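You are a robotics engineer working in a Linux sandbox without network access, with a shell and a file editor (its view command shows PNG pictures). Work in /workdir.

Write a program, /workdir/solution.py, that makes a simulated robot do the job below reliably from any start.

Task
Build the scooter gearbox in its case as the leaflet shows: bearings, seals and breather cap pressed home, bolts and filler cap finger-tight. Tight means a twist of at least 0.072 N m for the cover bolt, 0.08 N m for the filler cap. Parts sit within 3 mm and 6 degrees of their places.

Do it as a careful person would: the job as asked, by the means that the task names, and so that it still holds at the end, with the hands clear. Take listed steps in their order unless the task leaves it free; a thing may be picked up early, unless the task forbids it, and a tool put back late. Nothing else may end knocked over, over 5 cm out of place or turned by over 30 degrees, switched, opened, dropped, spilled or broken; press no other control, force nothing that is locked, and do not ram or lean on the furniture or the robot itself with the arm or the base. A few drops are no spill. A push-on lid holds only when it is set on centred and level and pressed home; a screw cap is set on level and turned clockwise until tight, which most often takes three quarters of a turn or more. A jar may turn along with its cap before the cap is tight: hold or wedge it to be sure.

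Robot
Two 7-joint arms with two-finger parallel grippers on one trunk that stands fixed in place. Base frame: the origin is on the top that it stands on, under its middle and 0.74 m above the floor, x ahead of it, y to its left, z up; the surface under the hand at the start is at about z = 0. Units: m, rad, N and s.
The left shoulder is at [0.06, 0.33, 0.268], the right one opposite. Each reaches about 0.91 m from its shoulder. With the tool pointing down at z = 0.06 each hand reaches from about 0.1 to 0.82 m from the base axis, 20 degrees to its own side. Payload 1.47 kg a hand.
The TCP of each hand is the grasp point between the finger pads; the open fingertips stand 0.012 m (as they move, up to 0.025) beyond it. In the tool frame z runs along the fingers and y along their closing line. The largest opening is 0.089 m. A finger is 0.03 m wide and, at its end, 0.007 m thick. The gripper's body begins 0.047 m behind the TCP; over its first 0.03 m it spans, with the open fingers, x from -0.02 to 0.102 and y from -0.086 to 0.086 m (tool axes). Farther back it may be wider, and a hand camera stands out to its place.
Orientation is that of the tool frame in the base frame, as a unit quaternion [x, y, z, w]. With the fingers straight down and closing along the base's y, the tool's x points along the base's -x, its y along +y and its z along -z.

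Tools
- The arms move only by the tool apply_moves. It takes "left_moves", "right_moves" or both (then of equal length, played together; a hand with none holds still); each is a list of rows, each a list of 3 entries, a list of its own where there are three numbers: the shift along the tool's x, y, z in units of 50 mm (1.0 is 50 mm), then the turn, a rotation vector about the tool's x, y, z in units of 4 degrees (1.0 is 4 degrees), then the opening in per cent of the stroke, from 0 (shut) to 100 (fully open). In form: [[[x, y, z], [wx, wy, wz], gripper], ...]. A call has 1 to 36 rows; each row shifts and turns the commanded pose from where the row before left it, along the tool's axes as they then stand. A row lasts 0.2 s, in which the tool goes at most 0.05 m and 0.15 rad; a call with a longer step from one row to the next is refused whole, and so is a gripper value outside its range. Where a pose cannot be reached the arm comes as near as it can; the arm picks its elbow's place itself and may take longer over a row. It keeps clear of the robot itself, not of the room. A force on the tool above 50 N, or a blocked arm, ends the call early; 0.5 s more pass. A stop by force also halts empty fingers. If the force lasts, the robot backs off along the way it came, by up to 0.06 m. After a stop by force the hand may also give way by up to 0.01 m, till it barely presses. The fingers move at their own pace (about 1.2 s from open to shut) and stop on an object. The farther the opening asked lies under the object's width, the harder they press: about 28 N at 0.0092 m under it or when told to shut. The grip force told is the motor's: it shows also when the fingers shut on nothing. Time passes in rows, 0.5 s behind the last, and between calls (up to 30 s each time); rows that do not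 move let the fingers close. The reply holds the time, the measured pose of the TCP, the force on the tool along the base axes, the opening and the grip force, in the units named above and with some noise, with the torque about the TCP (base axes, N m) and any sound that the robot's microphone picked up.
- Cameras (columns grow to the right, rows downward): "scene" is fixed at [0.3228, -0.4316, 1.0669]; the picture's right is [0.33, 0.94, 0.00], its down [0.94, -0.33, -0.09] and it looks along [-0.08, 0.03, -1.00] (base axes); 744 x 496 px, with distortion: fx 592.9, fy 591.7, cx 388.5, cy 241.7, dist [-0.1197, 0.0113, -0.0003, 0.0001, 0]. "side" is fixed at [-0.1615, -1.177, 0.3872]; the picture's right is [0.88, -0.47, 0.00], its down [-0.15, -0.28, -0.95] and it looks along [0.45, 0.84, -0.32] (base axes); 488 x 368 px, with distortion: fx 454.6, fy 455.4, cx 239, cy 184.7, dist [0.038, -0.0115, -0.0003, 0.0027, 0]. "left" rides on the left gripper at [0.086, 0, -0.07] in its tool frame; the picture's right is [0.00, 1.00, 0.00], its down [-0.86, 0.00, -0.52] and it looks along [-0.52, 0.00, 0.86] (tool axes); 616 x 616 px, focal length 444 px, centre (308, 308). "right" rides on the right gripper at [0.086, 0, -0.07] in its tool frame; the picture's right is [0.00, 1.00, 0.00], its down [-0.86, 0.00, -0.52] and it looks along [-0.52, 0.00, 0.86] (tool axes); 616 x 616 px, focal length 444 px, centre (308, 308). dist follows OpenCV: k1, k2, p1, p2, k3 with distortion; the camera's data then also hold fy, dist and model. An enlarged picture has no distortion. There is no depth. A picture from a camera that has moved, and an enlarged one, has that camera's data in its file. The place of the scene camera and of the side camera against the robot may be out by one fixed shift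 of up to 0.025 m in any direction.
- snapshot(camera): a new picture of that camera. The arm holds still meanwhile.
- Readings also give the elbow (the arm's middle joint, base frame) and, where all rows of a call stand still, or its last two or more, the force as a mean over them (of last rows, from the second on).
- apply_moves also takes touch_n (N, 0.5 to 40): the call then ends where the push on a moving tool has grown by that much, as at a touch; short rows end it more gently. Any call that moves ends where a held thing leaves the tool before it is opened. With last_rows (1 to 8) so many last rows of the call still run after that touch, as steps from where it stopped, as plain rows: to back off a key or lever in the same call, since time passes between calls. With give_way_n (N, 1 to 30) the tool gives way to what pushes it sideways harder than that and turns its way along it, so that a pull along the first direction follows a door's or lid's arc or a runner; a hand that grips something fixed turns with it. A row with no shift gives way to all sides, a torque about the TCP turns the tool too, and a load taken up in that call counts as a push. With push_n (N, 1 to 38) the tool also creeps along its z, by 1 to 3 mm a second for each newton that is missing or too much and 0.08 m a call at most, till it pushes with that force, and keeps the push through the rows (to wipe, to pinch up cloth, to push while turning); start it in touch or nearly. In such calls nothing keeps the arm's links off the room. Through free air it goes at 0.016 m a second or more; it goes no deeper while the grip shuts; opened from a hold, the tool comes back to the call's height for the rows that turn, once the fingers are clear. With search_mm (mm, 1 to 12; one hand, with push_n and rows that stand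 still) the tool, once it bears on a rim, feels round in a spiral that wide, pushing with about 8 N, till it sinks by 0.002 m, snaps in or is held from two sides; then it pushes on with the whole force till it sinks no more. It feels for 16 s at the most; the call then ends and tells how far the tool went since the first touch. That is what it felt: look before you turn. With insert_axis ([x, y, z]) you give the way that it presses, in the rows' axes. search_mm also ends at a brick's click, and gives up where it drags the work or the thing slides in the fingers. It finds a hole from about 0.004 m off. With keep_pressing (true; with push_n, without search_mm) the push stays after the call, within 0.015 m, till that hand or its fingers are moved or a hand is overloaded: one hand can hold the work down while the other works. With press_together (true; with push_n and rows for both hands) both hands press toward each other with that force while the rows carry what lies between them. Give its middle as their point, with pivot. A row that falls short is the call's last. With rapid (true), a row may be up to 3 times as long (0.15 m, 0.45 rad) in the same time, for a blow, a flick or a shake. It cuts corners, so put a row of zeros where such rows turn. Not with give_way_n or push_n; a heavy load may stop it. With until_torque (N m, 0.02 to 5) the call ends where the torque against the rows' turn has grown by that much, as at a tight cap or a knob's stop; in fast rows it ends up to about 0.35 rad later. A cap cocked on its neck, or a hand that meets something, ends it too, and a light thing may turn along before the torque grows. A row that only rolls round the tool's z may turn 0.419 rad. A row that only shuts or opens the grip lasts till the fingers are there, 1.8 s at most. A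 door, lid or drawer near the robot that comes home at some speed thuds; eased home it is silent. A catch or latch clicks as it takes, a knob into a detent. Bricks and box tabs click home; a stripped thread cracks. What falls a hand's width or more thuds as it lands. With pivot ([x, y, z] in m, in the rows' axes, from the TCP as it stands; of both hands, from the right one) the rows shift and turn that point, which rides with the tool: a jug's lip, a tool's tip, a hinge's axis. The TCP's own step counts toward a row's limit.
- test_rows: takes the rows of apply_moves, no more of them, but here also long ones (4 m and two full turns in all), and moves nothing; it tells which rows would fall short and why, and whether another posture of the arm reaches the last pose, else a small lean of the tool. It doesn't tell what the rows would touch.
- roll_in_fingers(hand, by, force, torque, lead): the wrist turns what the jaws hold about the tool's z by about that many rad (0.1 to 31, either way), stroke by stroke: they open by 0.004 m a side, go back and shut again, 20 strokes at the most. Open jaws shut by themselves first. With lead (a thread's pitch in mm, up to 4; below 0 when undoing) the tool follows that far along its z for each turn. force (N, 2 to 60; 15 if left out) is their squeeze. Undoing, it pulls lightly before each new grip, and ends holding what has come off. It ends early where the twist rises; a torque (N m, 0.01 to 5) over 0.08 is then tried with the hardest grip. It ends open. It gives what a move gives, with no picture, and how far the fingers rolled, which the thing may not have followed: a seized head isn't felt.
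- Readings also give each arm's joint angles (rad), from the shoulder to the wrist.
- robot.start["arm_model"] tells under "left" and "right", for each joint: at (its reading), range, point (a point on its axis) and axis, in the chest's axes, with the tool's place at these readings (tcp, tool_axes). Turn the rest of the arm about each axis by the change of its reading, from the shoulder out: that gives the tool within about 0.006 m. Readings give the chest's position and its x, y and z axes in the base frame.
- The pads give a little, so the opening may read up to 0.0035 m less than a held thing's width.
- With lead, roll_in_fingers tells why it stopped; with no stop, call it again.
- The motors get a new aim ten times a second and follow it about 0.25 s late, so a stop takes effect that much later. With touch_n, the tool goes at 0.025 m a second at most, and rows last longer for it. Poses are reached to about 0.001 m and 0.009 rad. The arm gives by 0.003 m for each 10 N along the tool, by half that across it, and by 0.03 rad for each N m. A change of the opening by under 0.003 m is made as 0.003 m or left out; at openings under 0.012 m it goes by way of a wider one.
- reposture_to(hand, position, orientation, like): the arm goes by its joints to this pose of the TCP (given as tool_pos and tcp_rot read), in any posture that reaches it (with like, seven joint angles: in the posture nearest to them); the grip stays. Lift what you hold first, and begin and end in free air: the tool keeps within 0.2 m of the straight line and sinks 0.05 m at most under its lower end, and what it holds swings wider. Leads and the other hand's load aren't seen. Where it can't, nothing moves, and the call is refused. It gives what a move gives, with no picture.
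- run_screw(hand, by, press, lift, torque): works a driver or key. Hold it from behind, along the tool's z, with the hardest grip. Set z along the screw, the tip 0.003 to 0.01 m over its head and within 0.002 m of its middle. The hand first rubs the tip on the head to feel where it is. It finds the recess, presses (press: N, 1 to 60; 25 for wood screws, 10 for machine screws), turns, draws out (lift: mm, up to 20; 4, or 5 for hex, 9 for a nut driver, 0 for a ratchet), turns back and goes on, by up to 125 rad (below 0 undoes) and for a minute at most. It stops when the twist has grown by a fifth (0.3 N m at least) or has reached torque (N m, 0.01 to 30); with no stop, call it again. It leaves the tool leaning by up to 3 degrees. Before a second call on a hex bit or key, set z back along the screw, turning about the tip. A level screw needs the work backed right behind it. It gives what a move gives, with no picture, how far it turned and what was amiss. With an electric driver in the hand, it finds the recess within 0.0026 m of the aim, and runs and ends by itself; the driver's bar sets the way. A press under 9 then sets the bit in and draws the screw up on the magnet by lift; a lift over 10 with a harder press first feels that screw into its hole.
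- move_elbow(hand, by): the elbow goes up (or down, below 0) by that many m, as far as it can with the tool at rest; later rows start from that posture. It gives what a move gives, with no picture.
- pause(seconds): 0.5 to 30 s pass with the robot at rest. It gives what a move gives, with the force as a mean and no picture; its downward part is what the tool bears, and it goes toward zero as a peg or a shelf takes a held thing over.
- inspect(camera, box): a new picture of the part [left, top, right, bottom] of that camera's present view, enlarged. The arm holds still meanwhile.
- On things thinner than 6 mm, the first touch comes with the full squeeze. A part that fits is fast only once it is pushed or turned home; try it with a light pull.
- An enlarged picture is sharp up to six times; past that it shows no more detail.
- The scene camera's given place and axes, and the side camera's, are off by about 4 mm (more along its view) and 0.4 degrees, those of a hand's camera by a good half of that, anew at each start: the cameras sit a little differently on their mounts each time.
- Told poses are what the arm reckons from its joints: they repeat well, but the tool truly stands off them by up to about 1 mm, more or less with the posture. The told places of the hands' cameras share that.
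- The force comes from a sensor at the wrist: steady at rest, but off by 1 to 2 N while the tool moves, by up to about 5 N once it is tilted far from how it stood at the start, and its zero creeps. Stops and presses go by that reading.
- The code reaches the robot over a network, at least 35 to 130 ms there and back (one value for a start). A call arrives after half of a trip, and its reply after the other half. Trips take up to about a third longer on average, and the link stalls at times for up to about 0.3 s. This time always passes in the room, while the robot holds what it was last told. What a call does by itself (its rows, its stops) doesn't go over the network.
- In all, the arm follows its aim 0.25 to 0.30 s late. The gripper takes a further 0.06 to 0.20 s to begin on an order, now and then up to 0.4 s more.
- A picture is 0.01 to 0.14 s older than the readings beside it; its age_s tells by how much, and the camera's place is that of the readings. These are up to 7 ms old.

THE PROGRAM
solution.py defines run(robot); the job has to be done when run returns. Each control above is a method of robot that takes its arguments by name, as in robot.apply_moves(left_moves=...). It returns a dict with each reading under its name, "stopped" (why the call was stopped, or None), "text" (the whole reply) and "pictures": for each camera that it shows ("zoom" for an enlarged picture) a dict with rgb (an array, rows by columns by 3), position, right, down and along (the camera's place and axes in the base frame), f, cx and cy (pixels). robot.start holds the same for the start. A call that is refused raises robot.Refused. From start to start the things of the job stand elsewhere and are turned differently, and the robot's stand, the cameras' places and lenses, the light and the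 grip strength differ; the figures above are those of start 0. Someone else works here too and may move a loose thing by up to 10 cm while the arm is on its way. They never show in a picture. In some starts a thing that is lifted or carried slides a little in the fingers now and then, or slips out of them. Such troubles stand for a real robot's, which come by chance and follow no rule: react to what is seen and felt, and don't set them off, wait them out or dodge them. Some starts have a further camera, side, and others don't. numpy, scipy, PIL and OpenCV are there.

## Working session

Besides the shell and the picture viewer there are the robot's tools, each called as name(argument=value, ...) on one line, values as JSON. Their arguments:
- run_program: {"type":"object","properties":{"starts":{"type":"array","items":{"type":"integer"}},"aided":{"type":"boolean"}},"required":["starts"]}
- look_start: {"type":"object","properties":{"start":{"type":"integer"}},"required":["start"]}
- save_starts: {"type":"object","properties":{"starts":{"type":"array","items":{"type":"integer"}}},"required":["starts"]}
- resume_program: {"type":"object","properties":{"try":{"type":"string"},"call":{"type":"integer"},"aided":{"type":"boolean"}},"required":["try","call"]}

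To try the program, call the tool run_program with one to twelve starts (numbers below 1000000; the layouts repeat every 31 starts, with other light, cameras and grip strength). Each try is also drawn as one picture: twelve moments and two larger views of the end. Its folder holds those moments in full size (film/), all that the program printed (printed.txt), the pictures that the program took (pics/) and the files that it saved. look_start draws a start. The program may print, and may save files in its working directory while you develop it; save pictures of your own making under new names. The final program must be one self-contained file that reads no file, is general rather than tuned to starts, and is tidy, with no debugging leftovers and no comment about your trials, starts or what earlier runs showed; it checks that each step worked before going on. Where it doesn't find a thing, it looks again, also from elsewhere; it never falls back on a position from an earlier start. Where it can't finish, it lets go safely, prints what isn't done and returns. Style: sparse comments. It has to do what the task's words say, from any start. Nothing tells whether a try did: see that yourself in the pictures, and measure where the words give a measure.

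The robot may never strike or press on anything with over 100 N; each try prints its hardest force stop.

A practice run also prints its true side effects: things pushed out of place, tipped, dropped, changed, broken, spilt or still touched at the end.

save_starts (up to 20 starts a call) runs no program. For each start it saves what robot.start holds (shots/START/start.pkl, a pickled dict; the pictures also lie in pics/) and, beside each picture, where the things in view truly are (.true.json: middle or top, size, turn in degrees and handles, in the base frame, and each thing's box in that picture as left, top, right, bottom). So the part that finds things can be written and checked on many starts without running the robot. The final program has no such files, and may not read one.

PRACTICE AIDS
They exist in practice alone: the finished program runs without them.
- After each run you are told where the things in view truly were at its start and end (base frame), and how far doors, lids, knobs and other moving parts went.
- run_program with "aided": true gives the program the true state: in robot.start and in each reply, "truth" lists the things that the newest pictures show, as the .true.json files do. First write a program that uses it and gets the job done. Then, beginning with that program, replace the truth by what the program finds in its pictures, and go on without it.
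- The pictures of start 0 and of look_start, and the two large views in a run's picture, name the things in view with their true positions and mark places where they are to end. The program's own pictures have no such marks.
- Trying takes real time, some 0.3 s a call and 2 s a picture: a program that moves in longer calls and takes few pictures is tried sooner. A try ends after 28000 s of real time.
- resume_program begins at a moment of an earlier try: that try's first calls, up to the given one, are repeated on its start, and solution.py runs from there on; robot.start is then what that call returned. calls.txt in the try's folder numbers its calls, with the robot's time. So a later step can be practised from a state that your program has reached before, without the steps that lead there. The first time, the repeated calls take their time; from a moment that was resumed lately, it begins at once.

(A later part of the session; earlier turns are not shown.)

```bash
cd /workdir && cat src/f_job.py
```

```text
# The job

@dataclass(frozen=True)
class Grasp:
    """The fingertips go depth below the part's top and close on width, at a spot and in one of the turns."""
    depth: float
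    width: float
    turns: tuple = tuple(range(0, 360, 10))
    spot: tuple = (0.0, 0.0)
    play: float = 12.0


@dataclass(frozen=True)
class Seat:
    """Where a part belongs: a spot on the case's plan and the height of its top.

    The hand comes turned by turn degrees against the case. On its way down the part passes gates: at each it may
    catch at the first height over its home and is through at the second. It is lowered to stop over its home, or
    until it bears with limit N. It is then let go, pressed with the fingers opened to press, or screwed with a lead.
    """
    kind: Kind
    spot: tuple
    height: float
    turn: float
    gates: tuple
    stop: float
    limit: float = 6.0
    press: float = None
    lead: float = None

    def takes(self, offset):
        """Whether a part whose pose is that far from home needs no more than its pressing or screwing."""
        room = self.gates[-1][1] if self.lead or self.press is not None else 2
        return np.hypot(*offset[:2, 3]) < 2.5 and offset[2, 3] < room + 0.5


GRASPS = {
    LARGE_BEARING: Grasp(6.5, 39.6), MEDIUM_BEARING: Grasp(6, 34.6), SMALL_BEARING: Grasp(5.5, 31.6),
    OUTPUT_SHAFT: Grasp(28, 16.6), INPUT_SHAFT: Grasp(28, 14.7), COUNTERSHAFT: Grasp(10.5, 14.7),
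    FINAL_GEAR: Grasp(8.5, 30), WASHER: Grasp(4.5, 26, (90, 270)), DOWEL: Grasp(12.5, 12),
    GASKET: Grasp(5, 6.3, (-4,), (-3.5, -49.3)), COVER: Grasp(-1.5, 42.2, (90, 270), OUTPUT),
    BOLT: Grasp(6.5, 13, tuple(range(30, 360, 60)), play=10),
    OUTPUT_SEAL: Grasp(5, 32), INPUT_SEAL: Grasp(5, 26), BREATHER: Grasp(9, 14.5),
    FILLER: Grasp(8, 24.5, tuple(range(0, 360, 20))),
}
SEATS = (
    Seat(SMALL_BEARING, INPUT, 25.7, 0, ((8, 5.5),), 4.3, press=0),
    Seat(MEDIUM_BEARING, COUNTER, 26.7, 180, ((8, 5),), 3.8, press=0),
    Seat(LARGE_BEARING, OUTPUT, 27.7, 180, ((8, 4.5),), 3.3, press=0),
    Seat(OUTPUT_SHAFT, OUTPUT, 112, 180, ((8, 2),), 0),
    Seat(INPUT_SHAFT, INPUT, 100, 0, ((8, 2),), 0),
    Seat(COUNTERSHAFT, COUNTER, 71, 180, ((14, 10.5), (8, 2)), 0),
    Seat(FINAL_GEAR, OUTPUT, 65, 180, ((69, 64.5), (20, 15), (3, 2.5)), -1),
    Seat(WASHER, COUNTER, 60, 180, ((13, 6),), 4),
    Seat(DOWEL, DOWEL_HOLES[0], 73.6, 285, ((8, 6.5),), 3, 13, press=0),
    Seat(DOWEL, DOWEL_HOLES[1], 73.6, 105, ((8, 6.5),), 3, 13, press=0),
    Seat(GASKET, (0, 0), 65.3, 0, ((10, 7.5),), 5, 2),
    Seat(COVER, (0, 0), 71.1, 0, ((47, 41), (35, 29), (9, 1.8)), -1.5, 8),
    *(Seat(BOLT, hole, 82, turn, ((25, 20), (11, 10.5)), 6, 4, lead=1.25)
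      for hole, turn in zip(BOLT_HOLES, (230, 205, 215, 265))),
    Seat(OUTPUT_SEAL, OUTPUT, 88.4, 180, ((32.6, 27), (5, 3.8)), 1.5, press=19.5),
    Seat(INPUT_SEAL, INPUT, 88.4, 180, ((20.6, 15), (5, 3.8)), 1.5, press=17.5),
    Seat(BREATHER, NIPPLE, 89.5, 270, ((8.3, 5.5),), 1, press=0),
    Seat(FILLER, FILLER_HOLE, 88.6, 180, ((7, 6.1),), 2.5, 4, lead=1.5),
)
PROBES = ((0, 0), (0.9, 0), (-0.9, 0), (0, 0.9), (0, -0.9), (1.8, 0), (-1.8, 0), (1.2, 1.5), (-1.2, -1.5),
          (1.2, -1.5), (-1.2, 1.5))
SLIDE = (1.5, 0.3, 3, 2.5 * DEG, 5 * DEG, 2 * DEG)
TIGHT = 0.12  # N m


def grasp_pose(kind, place, yaw, above=0.0):
    grasp = GRASPS[kind]
    x, y, z = carry(place, (*grasp.spot, -grasp.depth))
    return upright(x, y, z + tip_reach(grasp.width) + above, yaw)


def nearest_turn(kind, place, yaw):
    """The yaw nearest to the given one at which the fingers suit a part."""
    if kind.period:
        yaw += min(wrap(yaw_of(place) + np.array(GRASPS[kind].turns) * DEG - yaw), key=abs)
    return yaw


def leeway(kind, across, along, tilt):
    return across, across, along, tilt, tilt, 0.05 if kind.period else 1e-3


class Fitter:
    def __init__(self, robot):
        self.hand = Hand(robot, "right")
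        self.bench = Bench(self.hand)
        self.kind = None
        self.origin = None
        self.held = None
        self.seen = None
        self.clearness = 0.0
        self.free = None
        self.home = None

    # Taking a part

    def best_yaw(self, kind, place):
        grasp, discs = GRASPS[kind], self.bench.obstacles(place)

        def merit(yaw):
            tool = grasp_pose(kind, place, yaw)
            gap = room(tool, grasp.width + grasp.play, discs)
            wrist = abs(wrist_angle(tool[:2, 3], yaw, cramped(tool[:3, 3])))
            return min(gap, 15) - 100 * max(wrist - 2.6, 0) - 0.5 * wrist

        return max(yaw_of(place) + np.array(grasp.turns) * DEG, key=merit)

    def look_closely(self, kind, place):
        """The pose of a loose part as seen from just above it."""
        view = self.hand.view_of(carry(place, ((0, 0, 0), (0, 0, -kind.height))), kind.radius + 14)
        found, share = measure(view, kind, place, 14, leeway(kind, 2, 0.1, 0.004))
        dbg("look", kind.name, found[:3, 3] - place[:3, 3], found[2, 3] - kind.top, share)
        if share < 0.4:
            raise Trouble(f"the {kind.name} is no longer where it was")
        return found

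    def hover(self, kind, place, yaw):
        """Brings the open hand over a part."""
        grasp = GRASPS[kind]
        self.hand.asked = grasp.width + grasp.play
        self.bench.go_over(grasp_pose(kind, place, yaw, grasp.depth + (45 if kind.radius < 50 else 110)),
                           cramped(grasp_pose(kind, place, yaw)[:3, 3]))

    def pick(self, kind):
        known = self.bench.where(kind)
        yaw = self.best_yaw(kind, known)
        self.hover(kind, known, yaw)
        place = self.look_closely(kind, known)
        self.origin = place, nearest_turn(kind, place, yaw)
        self.bench.forget(known)
        self.lift(kind, *self.origin)

    def lift(self, kind, place, yaw):
        hand, grasp = self.hand, GRASPS[kind]
        tool = grasp_pose(kind, place, yaw)
        if (hand.line(pose((0, 0, abs(grasp.depth) + 12)) @ tool, step=15, touch_n=5)
                or hand.line(tool, step=3, rest=1, touch_n=5)):
            raise Trouble(f"the fingers met something beside the {kind.name}")
        hand.grip(0)
        dbg("grip", hand.opening, hand.xyz - tool[:3, 3], hand.force)
        if abs(hand.opening - grasp.width) > 2.5:
            raise Trouble(f"the fingers missed the {kind.name}")
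        self.learn_hold(kind, place)
        self.kind, hand.holds = kind, hand.opening
        hand.shift(z=25, step=5)

    def learn_hold(self, kind, place):
        """Measures the gripped part while it still rests, so that its height is known."""
        hand = self.hand
        view = hand.view_of(carry(place, kind.edges[:, :3]), 8)
        resting, self.clearness = fit([view], kind.edges, place, leeway(kind, 2, 0.01, 0.02), (2, 1, 0.5, 0.25))
        seen, share = fit([view], kind.edges, resting, leeway(kind, 1, 1, 0.02))
        self.held, self.seen = inverse(hand.pose) @ resting, inverse(hand.pose) @ seen
        dbg("ref", (inverse(hand.pose) @ place)[:3, 3], self.held[:3, 3], self.seen[:3, 3], self.seen[:2, 2] / DEG, self.clearness, share)
        if self.clearness < 0.25:
            raise Trouble(f"the fingers have no proper hold of the {kind.name}")

    def check_hold(self):
        """Measures how the part has shifted in the fingers."""
        hand, kind = self.hand, self.kind
        expected = hand.pose @ self.seen
        view = hand.view_of(carry(expected, kind.edges[:, :3]), 8)
        reaches = (4, 2, 1, 0.5, 0.25) if kind.radius > 50 else (1, 0.5, 0.25)
        place, share = fit([view], kind.edges, expected, leeway(kind, 1, 1, 0.02), reaches)
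        if share < 0.85 * self.clearness:
            guesses = search_about(view, kind, expected, hand.pose @ pose((0, 0, 21)), SLIDE)
            other, better = max((fit([view], kind.edges, guess, leeway(kind, 1, 1, 0.04)) for guess in guesses),
                                key=lambda entry: entry[1])
            dbg("wide", share, better)
            if better > 1.15 * share:
                place, share = other, better
        seen = inverse(hand.pose) @ place
        shift = (seen - self.seen)[:3, 3]
        sight = (self.seen[:3, 3] - LENS) / np.linalg.norm(self.seen[:3, 3] - LENS)
        dbg("hold", self.held[:3, 3], shift, np.cross(shift, sight)[1], seen[:2, 2] / DEG, share)
        if share < 0.45 * self.clearness:
            raise Trouble(f"the {kind.name} sits badly in the fingers")
        if kind.radius < 50 and abs(np.cross(shift, sight)[1]) < 0.35:
            # Distance from the lens is the least sure, so it is kept unless the part has moved across the picture.
            shift -= sight * (shift @ sight)
            seen[:3, 3] = self.seen[:3, 3] + shift
        self.held = pose(self.held[:3, 3] + shift, turn_of(seen)) if kind.radius < 50 else seen
        self.seen = seen

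    # Setting it in

    def locate(self):
        """Measures the case anew from where the hand now is, by its uppermost layer."""
        kind, height = self.bench.layer
        place = self.bench.case @ level(0, 0, height - CASE.top)
        found, share = fit([self.hand.view()], kind.edges, place, (1, 1, 0.5, 0.002, 0.002, 0.003), (1.5, 0.7, 0.35))
        dbg("locate", found[:3, 3] - place[:3, 3], (yaw_of(found) - yaw_of(place)) / DEG, share)
        return (found if share > 0.25 else place) @ level(0, 0, CASE.top - height)

    def holding_at(self, home, yaw, above=0.0):
        """The tool pose that holds the part level over its home; a round part is turned so that the hand has yaw."""
        if self.kind.period < np.pi:
            home = level(*home[:3, 3], yaw - yaw_of(inverse(self.held)))
        return pose((0, 0, above)) @ home @ inverse(self.held)

    def over(self, home):
        """How far the held part is above its home."""
        return (self.hand.pose @ self.held)[2, 3] - home[2, 3]

    def bring(self, seat, yaw):
        """Brings the held part to just short of its seat and measures both; gives the part's pose when home."""
        hand, bench = self.hand, self.bench
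        offset = level(*seat.spot, seat.height - CASE.top)
        home = bench.case @ offset
        bench.go_over(self.holding_at(home, yaw, bench.built_up + self.kind.height + 16 - seat.height),
                      cramped(self.holding_at(home, yaw)[:3, 3]))
        self.check_hold()
        if tilt_of(self.held) > 5 * DEG:
            raise Trouble(f"the {self.kind.name} hangs askew in the fingers")
        home = self.locate() @ offset
        if hand.line(self.holding_at(home, yaw, seat.gates[0][0] + 5), step=15, rest=1, touch_n=6):
            raise Trouble(f"the {self.kind.name} met something above its seat")
        self.check_hold()
        return self.locate() @ offset

    def line_up(self, tool):
        """Goes to a pose just short of a gate and makes sure that the part's foot is centred there."""
        hand, foot = self.hand, carry(self.held, (0, 0, -self.kind.height))
        aim = tool
        for _ in range(4):
            if hand.line(aim, step=3, touch_n=6):
                break
            miss = carry(hand.pose, foot) - carry(tool, foot)
            dbg("lined", miss)
            if np.hypot(*miss[:2]) < 0.4:
                break
            aim = pose(miss * (-0.5, -0.5, 0)) @ aim
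            hand.shift(z=3)

    def feed(self, home, stop, limit):
        """Lowers the part in small steps, giving way sideways, until it is down to stop over its home or it bears."""
        hand, free = self.hand, self.free
        for _ in range(int(self.over(home) - stop) + 8):
            push = hand.force - free
            if self.over(home) < stop + 0.4 or push[2] > limit:
                break
            hand.shift(*0.2 * push[:2] * (np.hypot(*push[:2]) > 1), -1.3)
        dbg("fed", self.over(home), hand.force - free)

    def enter(self, home, yaw, gates, stop, limit):
        """Takes the part down through the gates, feeling round for each one at which it catches."""
        hand = self.hand
        self.free = hand.force
        for number, (mouth, through) in enumerate(gates):
            for tried, (x, y) in enumerate(PROBES):
                if tried or not number:
                    shift = level(0, 0, 0, yaw)[:3, :2] @ (x, y)
                    self.line_up(self.holding_at(pose(shift) @ home, yaw, mouth + 2))
                elif self.over(home) > mouth + 4:
                    hand.shift(z=mouth + 2 - self.over(home), step=2, touch_n=4)
                self.feed(home, through - 1.2 if number + 1 < len(gates) else stop, limit)
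                if self.over(home) < through:
                    break
                hand.ease()
                hand.shift(z=max(mouth + 5 - self.over(home), 3), step=2)
                self.check_hold()
            else:
                raise Trouble(f"the {self.kind.name} does not go into its seat")

    def let_go(self, play):
        hand = self.hand
        hand.ease()
        hand.grip(hand.opening + play)
        hand.shift(z=abs(GRASPS[self.kind].depth) + 10, step=5)

    def press(self, seat, home, yaw):
        """Presses a part home with the fingertips."""
        hand = self.hand
        tool = upright(*home[:3, 3] + (0, 0, tip_reach(seat.press)), yaw)
        hand.grip(seat.press)
        if hand.tips > home[2, 3] + 30:
            hand.line(pose((0, 0, 20)) @ tool, step=10, touch_n=4)
        hand.line(pose((0, 0, -2)) @ tool, step=1.5, touch_n=4)
        dbg("touch", hand.tips - home[2, 3])
        for force in (15, 28, 38, 46, 49):
            if hand.snapped or force > 40 and hand.tips < home[2, 3] + 0.7 and seat.kind is DOWEL:
                break
            hand.bear_down(force)
            dbg("press", hand.tips - home[2, 3], hand.force, hand.snapped)
        proud = hand.tips - home[2, 3]
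        hand.ease()
        hand.shift(z=10, step=5)
        if not hand.snapped and proud > (2 if seat.kind is DOWEL else 1.2):
            raise Trouble(f"the {seat.kind.name} stands proud of its seat")

    def sight(self, kind, home, above):
        """The pose of a part that stands about so far above its home, and the share of its edges that show."""
        view = self.hand.view_of(carry(pose((0, 0, above)) @ home, kind.edges[:, :3]), 8)
        guesses = [pose((0, 0, above + step)) @ home for step in (0, -2, 2, 4)]
        if 0 < kind.period < np.pi:
            guesses = [best_turn(view, kind.edges, guess, kind.period)[1] for guess in guesses]
        place, share = max((fit([view], kind.edges, guess, leeway(kind, 0.5, 1, 0.01), (1.5, 0.7, 0.3)) for guess in guesses),
                           key=lambda entry: entry[1])
        dbg("sight", kind.name, (place - home)[:3, 3], place[:2, 2] / DEG, share)
        return place, share

    def screw(self, seat, home, above):
        """Runs a part that stands so far above its home down its thread and tightens it."""
        hand, kind, stopped = self.hand, seat.kind, False
        hand.ease()
        for _ in range(9):
            if not hand.holds:
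                hand.grip(GRASPS[kind].width + 8)
                place, share = self.sight(kind, home, above)
                if share < 0.3:
                    raise Trouble(f"the {kind.name} does not show in its hole")
                above = place[2, 3] - home[2, 3]
                yaw = yaw_of(hand.pose) + 60 * DEG * (hand.reading("joint angles")[6] > -1.8)
                hand.line(grasp_pose(kind, place, nearest_turn(kind, place, yaw)), step=3)
                if stopped and self.tighten():
                    hand.shift(z=GRASPS[kind].depth + 10, step=5)
                    return
            rolled, stopped = hand.roll(13, seat.lead)
            above = max(above - seat.lead * rolled / (2 * np.pi), 0)
        raise Trouble(f"the {kind.name} does not come tight")

    def tighten(self):
        """Turns the part in small steps until it holds a steady twist."""
        hand, opening = self.hand, self.hand.opening
        twists, zero = [], hand.twist
        hand.grip(0)
        while len(twists) < 20 and not (len(twists) > 2 and min(twists[-3:]) > TIGHT):
            hand.line(hand.aim @ pose(turn=(0, 0, 1.5 * DEG)))
            twists.append(hand.twist - zero)
        dbg("twists", zero, np.array(twists), hand.opening)
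        hand.grip(opening)
        return min(twists[-3:]) > TIGHT

    def confirm(self, seat, home):
        kind = seat.kind
        self.hand.rise_to(seat.height + (70 if kind.radius < 50 else 120), step=15)
        place, share = self.sight(kind, home, 0)
        felt = seat.lead or seat.press is not None
        if share < 0.35 or place[2, 3] > home[2, 3] + (3.5 if felt else 2) or tilt_of(place) > 4.5 * DEG:
            raise Trouble(f"the {kind.name} does not sit in its place")

    # Starting over

    def put_back(self):
        """Sets the held part down where it was taken from."""
        hand, (place, yaw) = self.hand, self.origin
        hand.ease()
        hand.rise_to(self.bench.built_up + self.kind.height + 30, step=5)
        self.bench.go_over(self.holding_at(place, yaw, 30), cramped(self.holding_at(place, yaw)[:3, 3]))
        try:
            self.check_hold()
            self.enter(place, yaw, ((18, 2),), -1, 4)
        except Trouble:
            if hand.holds:
                hand.line(self.holding_at(place, yaw, -2), step=1.5, touch_n=3)

    def back_off(self):
        """Puts down what the hand still holds and takes the open hand away."""
        hand = self.hand
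        if hand.holds:
            self.home = None
            with suppress(Trouble):
                self.put_back()
        hand.holds = 0.0
        hand.ease()
        if not hand.asked:
            hand.grip(min(hand.opening + 6, STROKE))
        hand.shift(z=30, step=5)

    def revisit(self, seat, yaw):
        """The pose of a part that was let go at its seat, if it is still there."""
        kind = seat.kind
        self.hover(kind, pose((0, 0, seat.gates[0][0])) @ self.home, yaw)
        view = self.hand.view_of(carry(self.home, ((0, 0, 0), (0, 0, seat.gates[0][0]))), kind.radius + 12)
        guesses = [pose((0, 0, z)) @ self.home for z in np.arange(0, seat.gates[0][0] + 4, 4)]
        place, share = max((measure(view, kind, guess, 6, leeway(kind, 2, 2, 0.05)) for guess in guesses),
                           key=lambda entry: entry[1])
        dbg("revisit", (place - self.home)[:3, 3], place[:2, 2] / DEG, share)
        return place if share > 0.5 else None

    def attempt(self, seat, again):
        hand, kind = self.hand, seat.kind
        yaw = yaw_of(self.bench.case) + seat.turn * DEG
        if kind is COVER and self.home is not None:
            yaw += self.origin[1] - yaw_of(self.origin[0])
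        place = None if self.home is None else self.revisit(seat, yaw)
        if place is None:
            self.home = None
            if again:
                self.bench.survey()
            self.pick(kind)
        elif not seat.takes(place - self.home):
            self.lift(kind, place, nearest_turn(kind, place, yaw))
        if hand.holds:
            self.home = self.bring(seat, yaw)
            hand.snapped = False
            self.enter(self.home, yaw, seat.gates, seat.stop, seat.limit)
            place = hand.pose @ self.held
            if not seat.lead:
                self.let_go(3 if seat.height < CASE.top and seat.press is not None else 6)
        if seat.lead:
            self.screw(seat, self.home, (place - self.home)[2, 3])
        elif seat.press is not None:
            self.press(seat, self.home, yaw)
        self.confirm(seat, self.home)

    def install(self, seat):
        bench, kind = self.bench, seat.kind
        self.home = None
        for number in range(6):
            try:
                self.attempt(seat, number > 0)
                break
            except Trouble as trouble:
                dbg("TROUBLE", trouble)
                print(f"{trouble}; starting over")
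                self.back_off()
        else:
            raise GiveUp(f"the {kind.name} could not be fitted")
        bench.wanted[kind] -= 1
        bench.built_up = max(bench.built_up, seat.height)
        if kind.period > np.pi:
            bench.layer = (kind, seat.height)

    def prepare(self):
        for shift in (0, 30, -30):
            self.bench = Bench(self.hand)
            with suppress(Trouble):
                self.bench.survey(shift)
                return self.bench.calibrate()
        raise GiveUp("the case could not be measured")
```

```bash
cd /workdir && cat src/z_dev.py dev/full.py dev/build.py dev/m10.py dev/off.py; cat dev/show.sh dev/seat.sh dev/tru.py; ls dev runs
```

```text
import sys, time, json, pickle, base64, zlib
np.set_printoptions(precision=2, suppress=True, linewidth=200)
LOG = open('log.txt', 'w')
def fmt(a):
    if isinstance(a, (float, np.floating)): return f'{a:.2f}'
    return str(a)
ERR = open('err.txt', 'w')
def dbg(*a):
    if a and isinstance(a[0], str) and a[0] == 'err': ERR.write(f'{SPY[0].n} ' + ' '.join(f'{x:.2f}' for x in np.r_[a[1], a[2]]) + '\n'); ERR.flush(); return
    LOG.write('   ' + ' '.join(fmt(x) for x in a) + '\n'); LOG.flush()
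JOINTS = []
TRUTH = open('truth.jsonl', 'w')
class Spy:
    def __init__(self, robot, n):
        self._r, self.n = robot, n
        self.start, self.Refused = robot.start, robot.Refused
    def __getattr__(self, name):
        def call(**k):
            try: r = getattr(self._r, name)(**k)
            except self.Refused as e:
                LOG.write(f'{self.n} {name} REFUSED {e}\n'); raise
            self.n += 1
            if name in ('inspect', 'snapshot') and r.get('truth'):
                TRUTH.write(json.dumps(dict(n=self.n, t=[(t['name'], t['centre'], t['yaw'], t['tilt'], t['foot_top_z']) for t in r['truth']])) + '\n'); TRUTH.flush()
            s = f'{self.n} {name[:6]}'
            for key, v in k.items():
                if key.endswith('_moves'):
                    s += f' {key[0]}{len(v)} d={np.round(50*np.sum([x[0] for x in v],0),1)} w={np.round(4*np.sum([x[1] for x in v],0),1)} g={v[-1][2]*.888:.1f}'
                elif key not in ('position', 'orientation', 'like', 'hand', 'camera'): s += f' {key}={v}'
            if 'right_tool_pos' in r and name not in ('inspect', 'snapshot'):
                R = Rotation.from_quat(r['right_tcp_rot']).as_matrix()
                s += f" -> t={r['t']:.0f} p={np.round(1000*np.array(r['right_tool_pos']),1)} yaw={yaw_of(R)/DEG:.1f} tilt={np.round(R[:2,2]/DEG,1)} F={np.round(r['right_force'],1)} T={np.round(r['right_torque'],2)} o={1000*r['right_opening']:.1f}/{r['right_grip_force']:.0f}"
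                if JOINTS: s += f" q={np.round(r['right_joint angles'],2)}"
            if r.get('stopped'): s += " STOP " + r['stopped'].replace('the force on the tool changed by as much as was asked', 'touch').split('; the commanded pose now')[0]
            extra = [l for l in r['text'].split('\n') if l.strip() and not l.startswith(('t:', 'left_', 'right_', 'chest', 'truth', 'stopped')) and 'joints allow' not in l]
            if name not in ('inspect', 'snapshot') and extra: s += ' || ' + ' '.join(extra)[:400]
            LOG.write(s + '\n'); LOG.flush()
            return r
        return call
KINDS = {k.name: k for k in KIT}
def freeze(f):
    b = f.bench
    d = dict(holds=f.hand.holds, lens=f.hand.lens, aim=f.hand.aim, mount=f.hand.mount, asked=f.hand.asked, held=f.held, kind=f.kind and f.kind.name,
             loose=[(k.name, p) for k, p in b.loose], wanted={k.name: n for k, n in b.wanted.items()},
             bench={k: v for k, v in vars(b).items() if k not in ('hand', 'loose', 'wanted')},
             own={k: v for k, v in vars(f).items() if k not in ('hand', 'bench', 'kind', 'held', 'other')})
    d['bench']['layer'] = (b.layer[0].name, b.layer[1])
    return base64.b64encode(zlib.compress(pickle.dumps(d, 2))).decode()
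def thaw(f, text):
    d = pickle.loads(zlib.decompress(base64.b64decode(text))); b = f.bench
    f.hand.lens = d.get('lens', pose((85.3, -0.39, -69.68), np.array([.05, .145, .087]) * DEG) @ pose(turn=Rotation.from_matrix(LENS_AXES).as_rotvec()))
    f.hand.holds = d.get('holds', 0.0); f.hand.aim = d['aim']; f.hand.mount[:] = d['mount']; f.hand.asked = d['asked']; f.held = d['held']; f.kind = KINDS.get(d['kind'])
    b.loose = [(KINDS[k], p) for k, p in d['loose']]; b.wanted = {KINDS[k]: n for k, n in d['wanted'].items()}
    vars(b).update(d['bench']); vars(f).update(d['own'])
    b.layer = (KINDS.get(b.layer[0], b.layer[0]), b.layer[1])
def mark(f, name):
    f.hand.stay(1)
    with open('state.jsonl', 'a') as o: o.write(json.dumps(dict(name=name, call=f.hand.robot.n, state=freeze(f))) + '\n')
    LOG.write(f'===== {name} at call {f.hand.robot.n}\n'); LOG.flush()
def begin(robot):
    f = Fitter(Spy(robot, RESUME['call'] if RESUME else 0))
    if RESUME: thaw(f, RESUME['state'])
    SPY.append(f.hand.robot)
    return f
def save(view, name, items=(), scale=1):
    im = np.ascontiguousarray(view.rgb[..., ::-1])
    im = cv2.resize(im, None, fx=scale, fy=scale, interpolation=cv2.INTER_CUBIC)
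    for edges, place in items:
        for u in view.sighted(edges, place)[2]:
            cv2.circle(im, tuple(np.round(((u + .5) * scale - .5) * 16).astype(int)), 12, (0, 255, 0), -1, cv2.LINE_AA, 4)
    cv2.imwrite(name + '.jpg', im)
_fit = fit
SPY = []
BEST = {}
def fit(views, edges, start, *a, **k):
    r = _fit(views, edges, start, *a, **k)
    if len(views) <= 2 and not (len(a) > 1 and a[1] == (3, 1.5)) and SPY and r[1] > BEST.get(SPY[0].n, -1):
        BEST[SPY[0].n] = r[1]
        save(views[0], f'fit_{SPY[0].n:04d}', [(edges, r[0])])
        with open('fits.jsonl', 'a') as o: o.write(json.dumps(dict(n=SPY[0].n, kind=[k.name for k in KIT if k.edges is edges], by=sys._getframe(1).f_code.co_name, start=start.tolist(), found=r[0].tolist(), share=r[1], told=views[0].told.tolist(), tool=views[0].tool.tolist(), mount=views[0].mount.tolist(), others=[v.told.tolist() for v in views[1:]])) + '\n')
    return r

def tr(f, *names):
    for t in f.hand.robot.snapshot(camera='right').get('truth', []):
        if any(n in t['name'] for n in names): dbg('T', t['name'], t['centre'], t['yaw'], t['tilt'], t['foot_top_z'])

START0 = {'arm_model': {'left': {'at': [0.71681, -0.08762, 0.23143, 1.73817, 0.02007, 1.48842, -2.19545], 'range': [[-3.05433, 3.05433], [-2.02458, 2.05949], [-3.05433, 3.05433], [-0.05236, 3.15905], [-3.05433, 3.05433], [-1.65806, 3.10669], [-3.05433, 3.05433]], 'point': [[0.06, 0.33, 0.0], [0.06, 0.33, 0.0], [0.0407, 0.3468, 0.2919], [0.0711, 0.3043, 0.2964], [0.2733, 0.0214, 0.3455], [0.2733, 0.0214, 0.3455], [0.3178, -0.0402, 0.2486]], 'axis': [[0.0, 0.0, -1.0], [0.657, 0.7539, 0.0], [0.066, -0.0575, -0.9962], [0.8118, 0.5836, 0.0201], [-0.5831, 0.8083, 0.0819], [0.811, 0.5851, 0.0], [-0.0003, 0.0003, 1.0]], 'slides': [False, False, False, False, False, False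, False], 'tcp': [0.3178, -0.0403, 0.0988], 'tool_axes': [[-1.0, -0.0003, -0.0003], [-0.0003, 1.0, -0.0003], [0.0003, -0.0003, -1.0]]}, 'right': {'at': [-1.5139, -0.2618, -0.03246, 1.97885, -0.0082, 1.42593, 1.59994], 'range': [[-3.05433, 3.05433], [-2.02458, 2.05949], [-3.05433, 3.05433], [-0.05236, 3.15905], [-3.05433, 3.05433], [-1.65806, 3.10669], [-3.05433, 3.05433]], 'point': [[0.06, -0.33, 0.0], [0.06, -0.33, 0.0], [0.0557, -0.2543, 0.283], [0.0569, -0.305, 0.2966], [0.0656, -0.655, 0.3234], [0.0656, -0.655, 0.3234], [0.0676, -0.7308, 0.2263]], 'axis': [[0.0, 0.0, 1.0], [0.9984, 0.0569, 0.0], [-0.0147, 0.2584, 0.9659], [0.9996, 0.0256, 0.0084], [0.0265, -0.989, -0.1458], [0.9996, 0.0267, 0.0003], [0.0003, 0.0015, -1.0]], 'slides': [False, False, False, False, False, False, False], 'tcp': [0.0677, -0.7306, 0.0765], 'tool_axes': [[-1.0, 0.0024, -0.0003], [0.0024, 1.0, 0.0015], [0.0003, 0.0015, -1.0]]}}, 'chest position': [-0.0, -0.0001, 0.2678]}
def dev_arm(side): return Arm(START0, side)
def run(robot):
    f = begin(robot); hand = f.hand
    if not RESUME:
        left = Hand(hand.robot, 'left')
        left.rise_to(390); left.line(upright(320,170,400,-20*DEG))
        f.prepare()
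        mark(f, 's0')
    first = FIRST if 'FIRST' in globals() else int(RESUME['name'][1:]) if RESUME else 0
    try:
        for n, seat in list(enumerate(SEATS))[first:globals().get('LAST', 99)]:
            dbg('#####', n, seat.kind.name)
            f.install(seat)
            mark(f, f's{n + 1}')
        hand.rise_to(240)
        print('done')
    except (GiveUp, Trouble) as e:
        print('gave up at', n, e); dbg('GAVE UP', e)
    import resource; dbg('RSS', resource.getrusage(resource.RUSAGE_SELF).ru_maxrss // 1024)
"""build.py main.py [try mark]"""
import sys,json,glob
src=''.join(open(f).read() for f in sorted(glob.glob('/workdir/src/[a-y]_*.py')))
res=None
if len(sys.argv)>2:
    d=glob.glob(f'/workdir/runs/{sys.argv[2]}*')[0]
    res=[r for r in map(json.loads,open(d+'/state.jsonl')) if r['name']==sys.argv[3]][-1]
    print(d.split('/')[-1],'call',res['call'])
open('/workdir/solution.py','w').write(src+f'RESUME = {res!r}\n'+open('/workdir/src/z_dev.py').read()+open(sys.argv[1]).read())
import py_compile; py_compile.compile('/workdir/solution.py',cfile='/tmp/x.pyc',doraise=True)
def run(robot):
    f = begin(robot); hand = f.hand; JOINTS.append(1)
    left = Hand(hand.robot, 'left')
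    left.rise_to(390); left.line(upright(320,170,400,-20*DEG))
    hand.asked = 30
    for flipped, pairs in ((True, [((65,-482,140,-90),(240,-373,140,-90)), ((432,-319,200,-90),(240,-373,200,-90)), ((432,-404,150,90),(240,-423,150,90)),
            ((440,-680,140,115),(205,-343,140,115)), ((470,-690,140,115),(255,-343,140,115)), ((340,-130,140,86),(191,-428,140,86)), ((150,-210,140,180),(240,-477,140,180)),
            ((310,-771,140,90),(206,-439,140,90)), ((20,-626,140,90),(240,-423,140,90))]),
            (False, [((500,-770,140,140),(335,-518,140,140)), ((200,-730,140,195),(348,-413,140,195))])):
        for a, b in pairs:
            A, B = (upright(*p[:3], p[3]*DEG) for p in (a, b))
            dbg('---', a, b, wrist_angle(a, a[3]*DEG, flipped), wrist_angle(b, b[3]*DEG, flipped))
            if flipped != hand.flipped:
                hand.rise_to(240); hand.travel(pose((0,0,100)) @ A, flipped); hand.line(A)
            else:
                hand.sweep(A, 190)
            dbg('miss', hand.xyz - A[:3,3], turn_of(inverse(A) @ hand.pose) / DEG)
            hand.sweep(B, 190)
            dbg('miss', hand.xyz - B[:3,3], turn_of(inverse(B) @ hand.pose) / DEG)
import json,glob,os,sys
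SRC=['a_head','b_parts','c_vision','d_hand']
for n in SRC: exec(compile(open(f'/workdir/src/{n}.py').read(),n,'exec'))
def load(png,mount=None):
    d=json.load(open(png[:-4]+'.json')); d['rgb']=cv2.imread(png)[...,::-1]
    d.setdefault('cx',308); d.setdefault('cy',308); d.setdefault('f',444)
    v=View(d,None,np.eye(4) if mount is None else mount); v.name=png
    L=np.eye(4); L[:3,:3]=LENS_AXES; L[:3,3]=(85.3,-.39,-69.7)
    L[:3,:3]=Rotation.from_matrix(LENS_AXES).as_matrix()
    v.tool=v.told@inverse(L)
    return v
def truth(s):
    out=[]
    for f in glob.glob(f'/workdir/shots/{s%31}/pics/*.true.json'):
        for t in json.load(open(f))['things']:
            if not any(o['name']==t['name'] and np.allclose(o['centre'],t['centre'],atol=.002) for o in out): out.append(t)
    return out
def draw(v,items,out=None,scale=1):
    im=np.ascontiguousarray(np.clip(v.rgb[...,::-1],0,255).astype(np.uint8))
    im=cv2.resize(im,None,fx=scale,fy=scale,interpolation=cv2.INTER_CUBIC)
    for edges,place,col in items:
        for u in v.project(carry(place,edges[:,:3])):
            if abs(u).max()<5000: cv2.circle(im,tuple(np.round(((u+.5)*scale-.5)*16).astype(int)),12,col,-1,cv2.LINE_AA,4)
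    if out: cv2.imwrite(out,im)
    return im
import pickle,base64,zlib
def state(run,name=None):
    d=glob.glob(f'/workdir/runs/{run}*')[0]
    r=[r for r in map(json.loads,open(d+'/state.jsonl')) if name in (None,r['name'])][-1]
    return pickle.loads(zlib.decompress(base64.b64decode(r['state'])))
def pics(run,kind='zoom'): return sorted(glob.glob(glob.glob(f'/workdir/runs/{run}*')[0]+f'/pics/*{kind}.png'))
def plan_img(v,frame,half,step,rs=()):
    p=Plan(v,frame,half,step); a=np.arange(-p.middle,p.middle+1)*step; x,y=np.meshgrid(a,a)
    im=np.ascontiguousarray(sample(v.rgb,v.project(carry(frame,np.stack([x,y,0*x],-1))))[...,::-1]*p.valid[...,None])
    for r in rs: cv2.circle(im,(p.middle*16,p.middle*16),int(r/step*16),(0,255,0),1,cv2.LINE_AA,4)
    return im
def refine(obs,make,p0,steps,reach=(1.0,.5,.3)):
    """obs: [(view, pose, spread)], make(params)->edges; alternate pose fits and a joint solve."""
    from scipy.optimize import least_squares
    p=np.array(p0,float); poses=[o[1] for o in obs]
    for rc in np.repeat(reach,2):
        data=[]
        E=make(p)
        for (v,_,sp),pl in zip(obs,poses):
            idx=np.array([len(v.sighted(E[i:i+1],pl)[0])>0 for i in range(len(E))])
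            pts,n,off,w=v.match(E,pl,rc); tgt=(v.project(pts)*n).sum(1)+off
            data.append((idx,n,tgt,w,v.grain(pl[:3,3])))
        def res(x):
            E=make(x[:len(p)]); out=[(x[:len(p)]-p0)/steps*0.3]
            for k,((v,st,sp),pl,(idx,n,tgt,w,g)) in enumerate(zip(obs,poses,data)):
                d=x[len(p)+6*k:len(p)+6*k+6]; P=pl@pose(d[:3],d[3:])
                r=((v.project(carry(P,E[idx,:3]))*n).sum(1)-tgt)*g/0.05*np.sqrt(w); r=r/np.sqrt(np.sqrt(1+(r/2)**2))
                c=inverse(st)@P; out+= [r,np.r_[c[:3,3],turn_of(c)]/sp]
            return np.concatenate(out)
        s=least_squares(res,np.r_[p,np.zeros(6*len(obs))],x_scale=np.r_[steps,np.tile([.1,.1,.1,.002,.002,.002],len(obs))],max_nfev=15)
        p=s.x[:len(p)]; poses=[pl@pose(s.x[len(p)+6*k:][:3],s.x[len(p)+6*k:][3:6]) for k,pl in enumerate(poses)]
    return p,poses
np.set_printoptions(precision=2,suppress=True,linewidth=200)

def circ(radius, z, x=0.0, y=0.0, side=0, n=48):
    a = np.linspace(0, 2 * np.pi, n, endpoint=False); c, s = np.cos(a), np.sin(a)
    return np.c_[x + radius * c, y + radius * s, z + 0 * c, c, s, side + 0 * c]
class Run:
    def __init__(self, name):
        self.dir = R = glob.glob(f'/workdir/runs/{name}*')[0]
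        self.fits = {f['n']: f for f in map(json.loads, open(R + '/fits.jsonl'))} if os.path.exists(R + '/fits.jsonl') else {}
        allp = [p for p in sorted(glob.glob(R + '/pics/*.png'), key=lambda p: int(os.path.basename(p).split('_')[0])) if not os.path.basename(p).startswith('000_')]
        calls = [int(l.split()[0]) for l in open(R + '/log.txt') if l.split()[1:2] in (['inspec'], ['snapsh'])]
        if len(allp) != len(calls): print('pics', len(allp), 'calls', len(calls))
        self.pic = dict(zip(calls, allp))
        try: st = state(name); self.mount, self.lens = st['mount'], st['lens']
        except Exception: self.mount, self.lens = np.eye(4), None
    def view(self, n):
        v = load(self.pic[n], self.mount)
        if n in self.fits: v.told = np.array(self.fits[n]['told']); v.tool = np.array(self.fits[n]['tool'])
        return v
def overlay(v, edges, place):
    return draw(v, [(v.sighted(edges, place)[0], np.eye(4), (0, 255, 0))])
def sheet(ims, out='/tmp/b.jpg', cols=4, size=380):
    ims = [cv2.resize(i, (size, size), interpolation=cv2.INTER_AREA) for i in ims]
    while len(ims) % cols: ims.append(ims[0] * 0)
    cv2.imwrite(out, np.vstack([np.hstack(ims[i:i + cols]) for i in range(0, len(ims), cols)]))
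#!/bin/bash
# show.sh run [from-call] [to-call]: condensed log
f=$(ls -d /workdir/runs/$1*|head -1)/log.txt
awk -v a=${2:-0} -v b=${3:-99999} '/^[0-9]+ /{n=$1} n>=a && n<=b' $f | grep -v -E '^[0-9]+ (inspec|snapsh|repost ->.*o=[0-9./]*$)' | sed -E 's/ w=\[-?0\. +-?0\. +-?0\. *\]//; s/ w=\[ *-?0\. +-?0\. +-?0\. *\]//; s/apply_ //; s/ +/ /g; s/stopped in row/row/; s/ \(right hand\)//' | cut -c1-${W:-220}
#!/bin/bash
# seat.sh run seat [pattern]: notes of one seat, each with the last call number
f=$(ls -d /workdir/runs/$1*|head -1)/log.txt
awk -v s=$2 '/^[0-9]+ /{n=$1} /##### /{on=($2==s)} on{ if ($0 ~ /^ /) print n $0; else print }' $f | grep -E "${3:-^[0-9]+   |STOP|reach|heard|roll_i}" | sed -E 's/ w=\[ *-?0\. +-?0\. +-?0\. *\]//; s/apply_ //; s/ +/ /g; s/stopped in row/row/; s/ \(right hand\)//; s/\[ /[/g' | cut -c1-${W:-200}
import sys,json,glob
d=glob.glob(f'/workdir/runs/{sys.argv[1]}*')[0]; a,b=int(sys.argv[3]),int(sys.argv[4]); last=None
for l in open(d+'/truth.jsonl'):
    r=json.loads(l)
    if a<=r['n']<=b:
        t=[([round(1000*x) for x in t[1]],t[2],t[3],[round(1000*x) for x in t[4]]) for t in r['t'] if sys.argv[2] in t[0]]
        if t and t!=last: print(r['n'],t); last=t
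dev:
base0.py
build.py
case_fit.pkl
full.py
g1.py
g2.py
g3.py
g4.py
geo.py
m1.py
m10.py
m2.py
m3.py
m4.py
m5.py
m6.py
m7.py
m8.py
m9.py
mont.py
off.py
rect.py
seat.sh
show.sh
t1.py
t10.py
t11.py
t12.py
t13.py
t2.py
t3.py
t4.py
t5.py
t6.py
t7.py
t8.py
t9.py
tru.py

runs:
003_start0
004_start0
005_start0
006_start0
007_start0
008_start0
008_start119
008_start12
008_start20
008_start21
008_start26
008_start5
008_start9
009_start0
010_start0
011_start0
012_start0
013_start0
014_start0
015_start0
015_start5
015_start9
016_start0
017_start0
018_start0
019_start0
020_start0
021_start0
022_start0
023_start0
024_start0
025_start0
026_start0
027_start0
028_start0
029_start0
030_start0
031_start313
031_start314
031_start315
031_start319
031_start320
031_start322
031_start324
031_start330
031_start331
031_start337
031_start339
031_start340
032_start404
032_start405
032_start408
032_start409
032_start412
032_start413
032_start415
032_start417
032_start423
032_start424
032_start429
032_start433
033_start0
```

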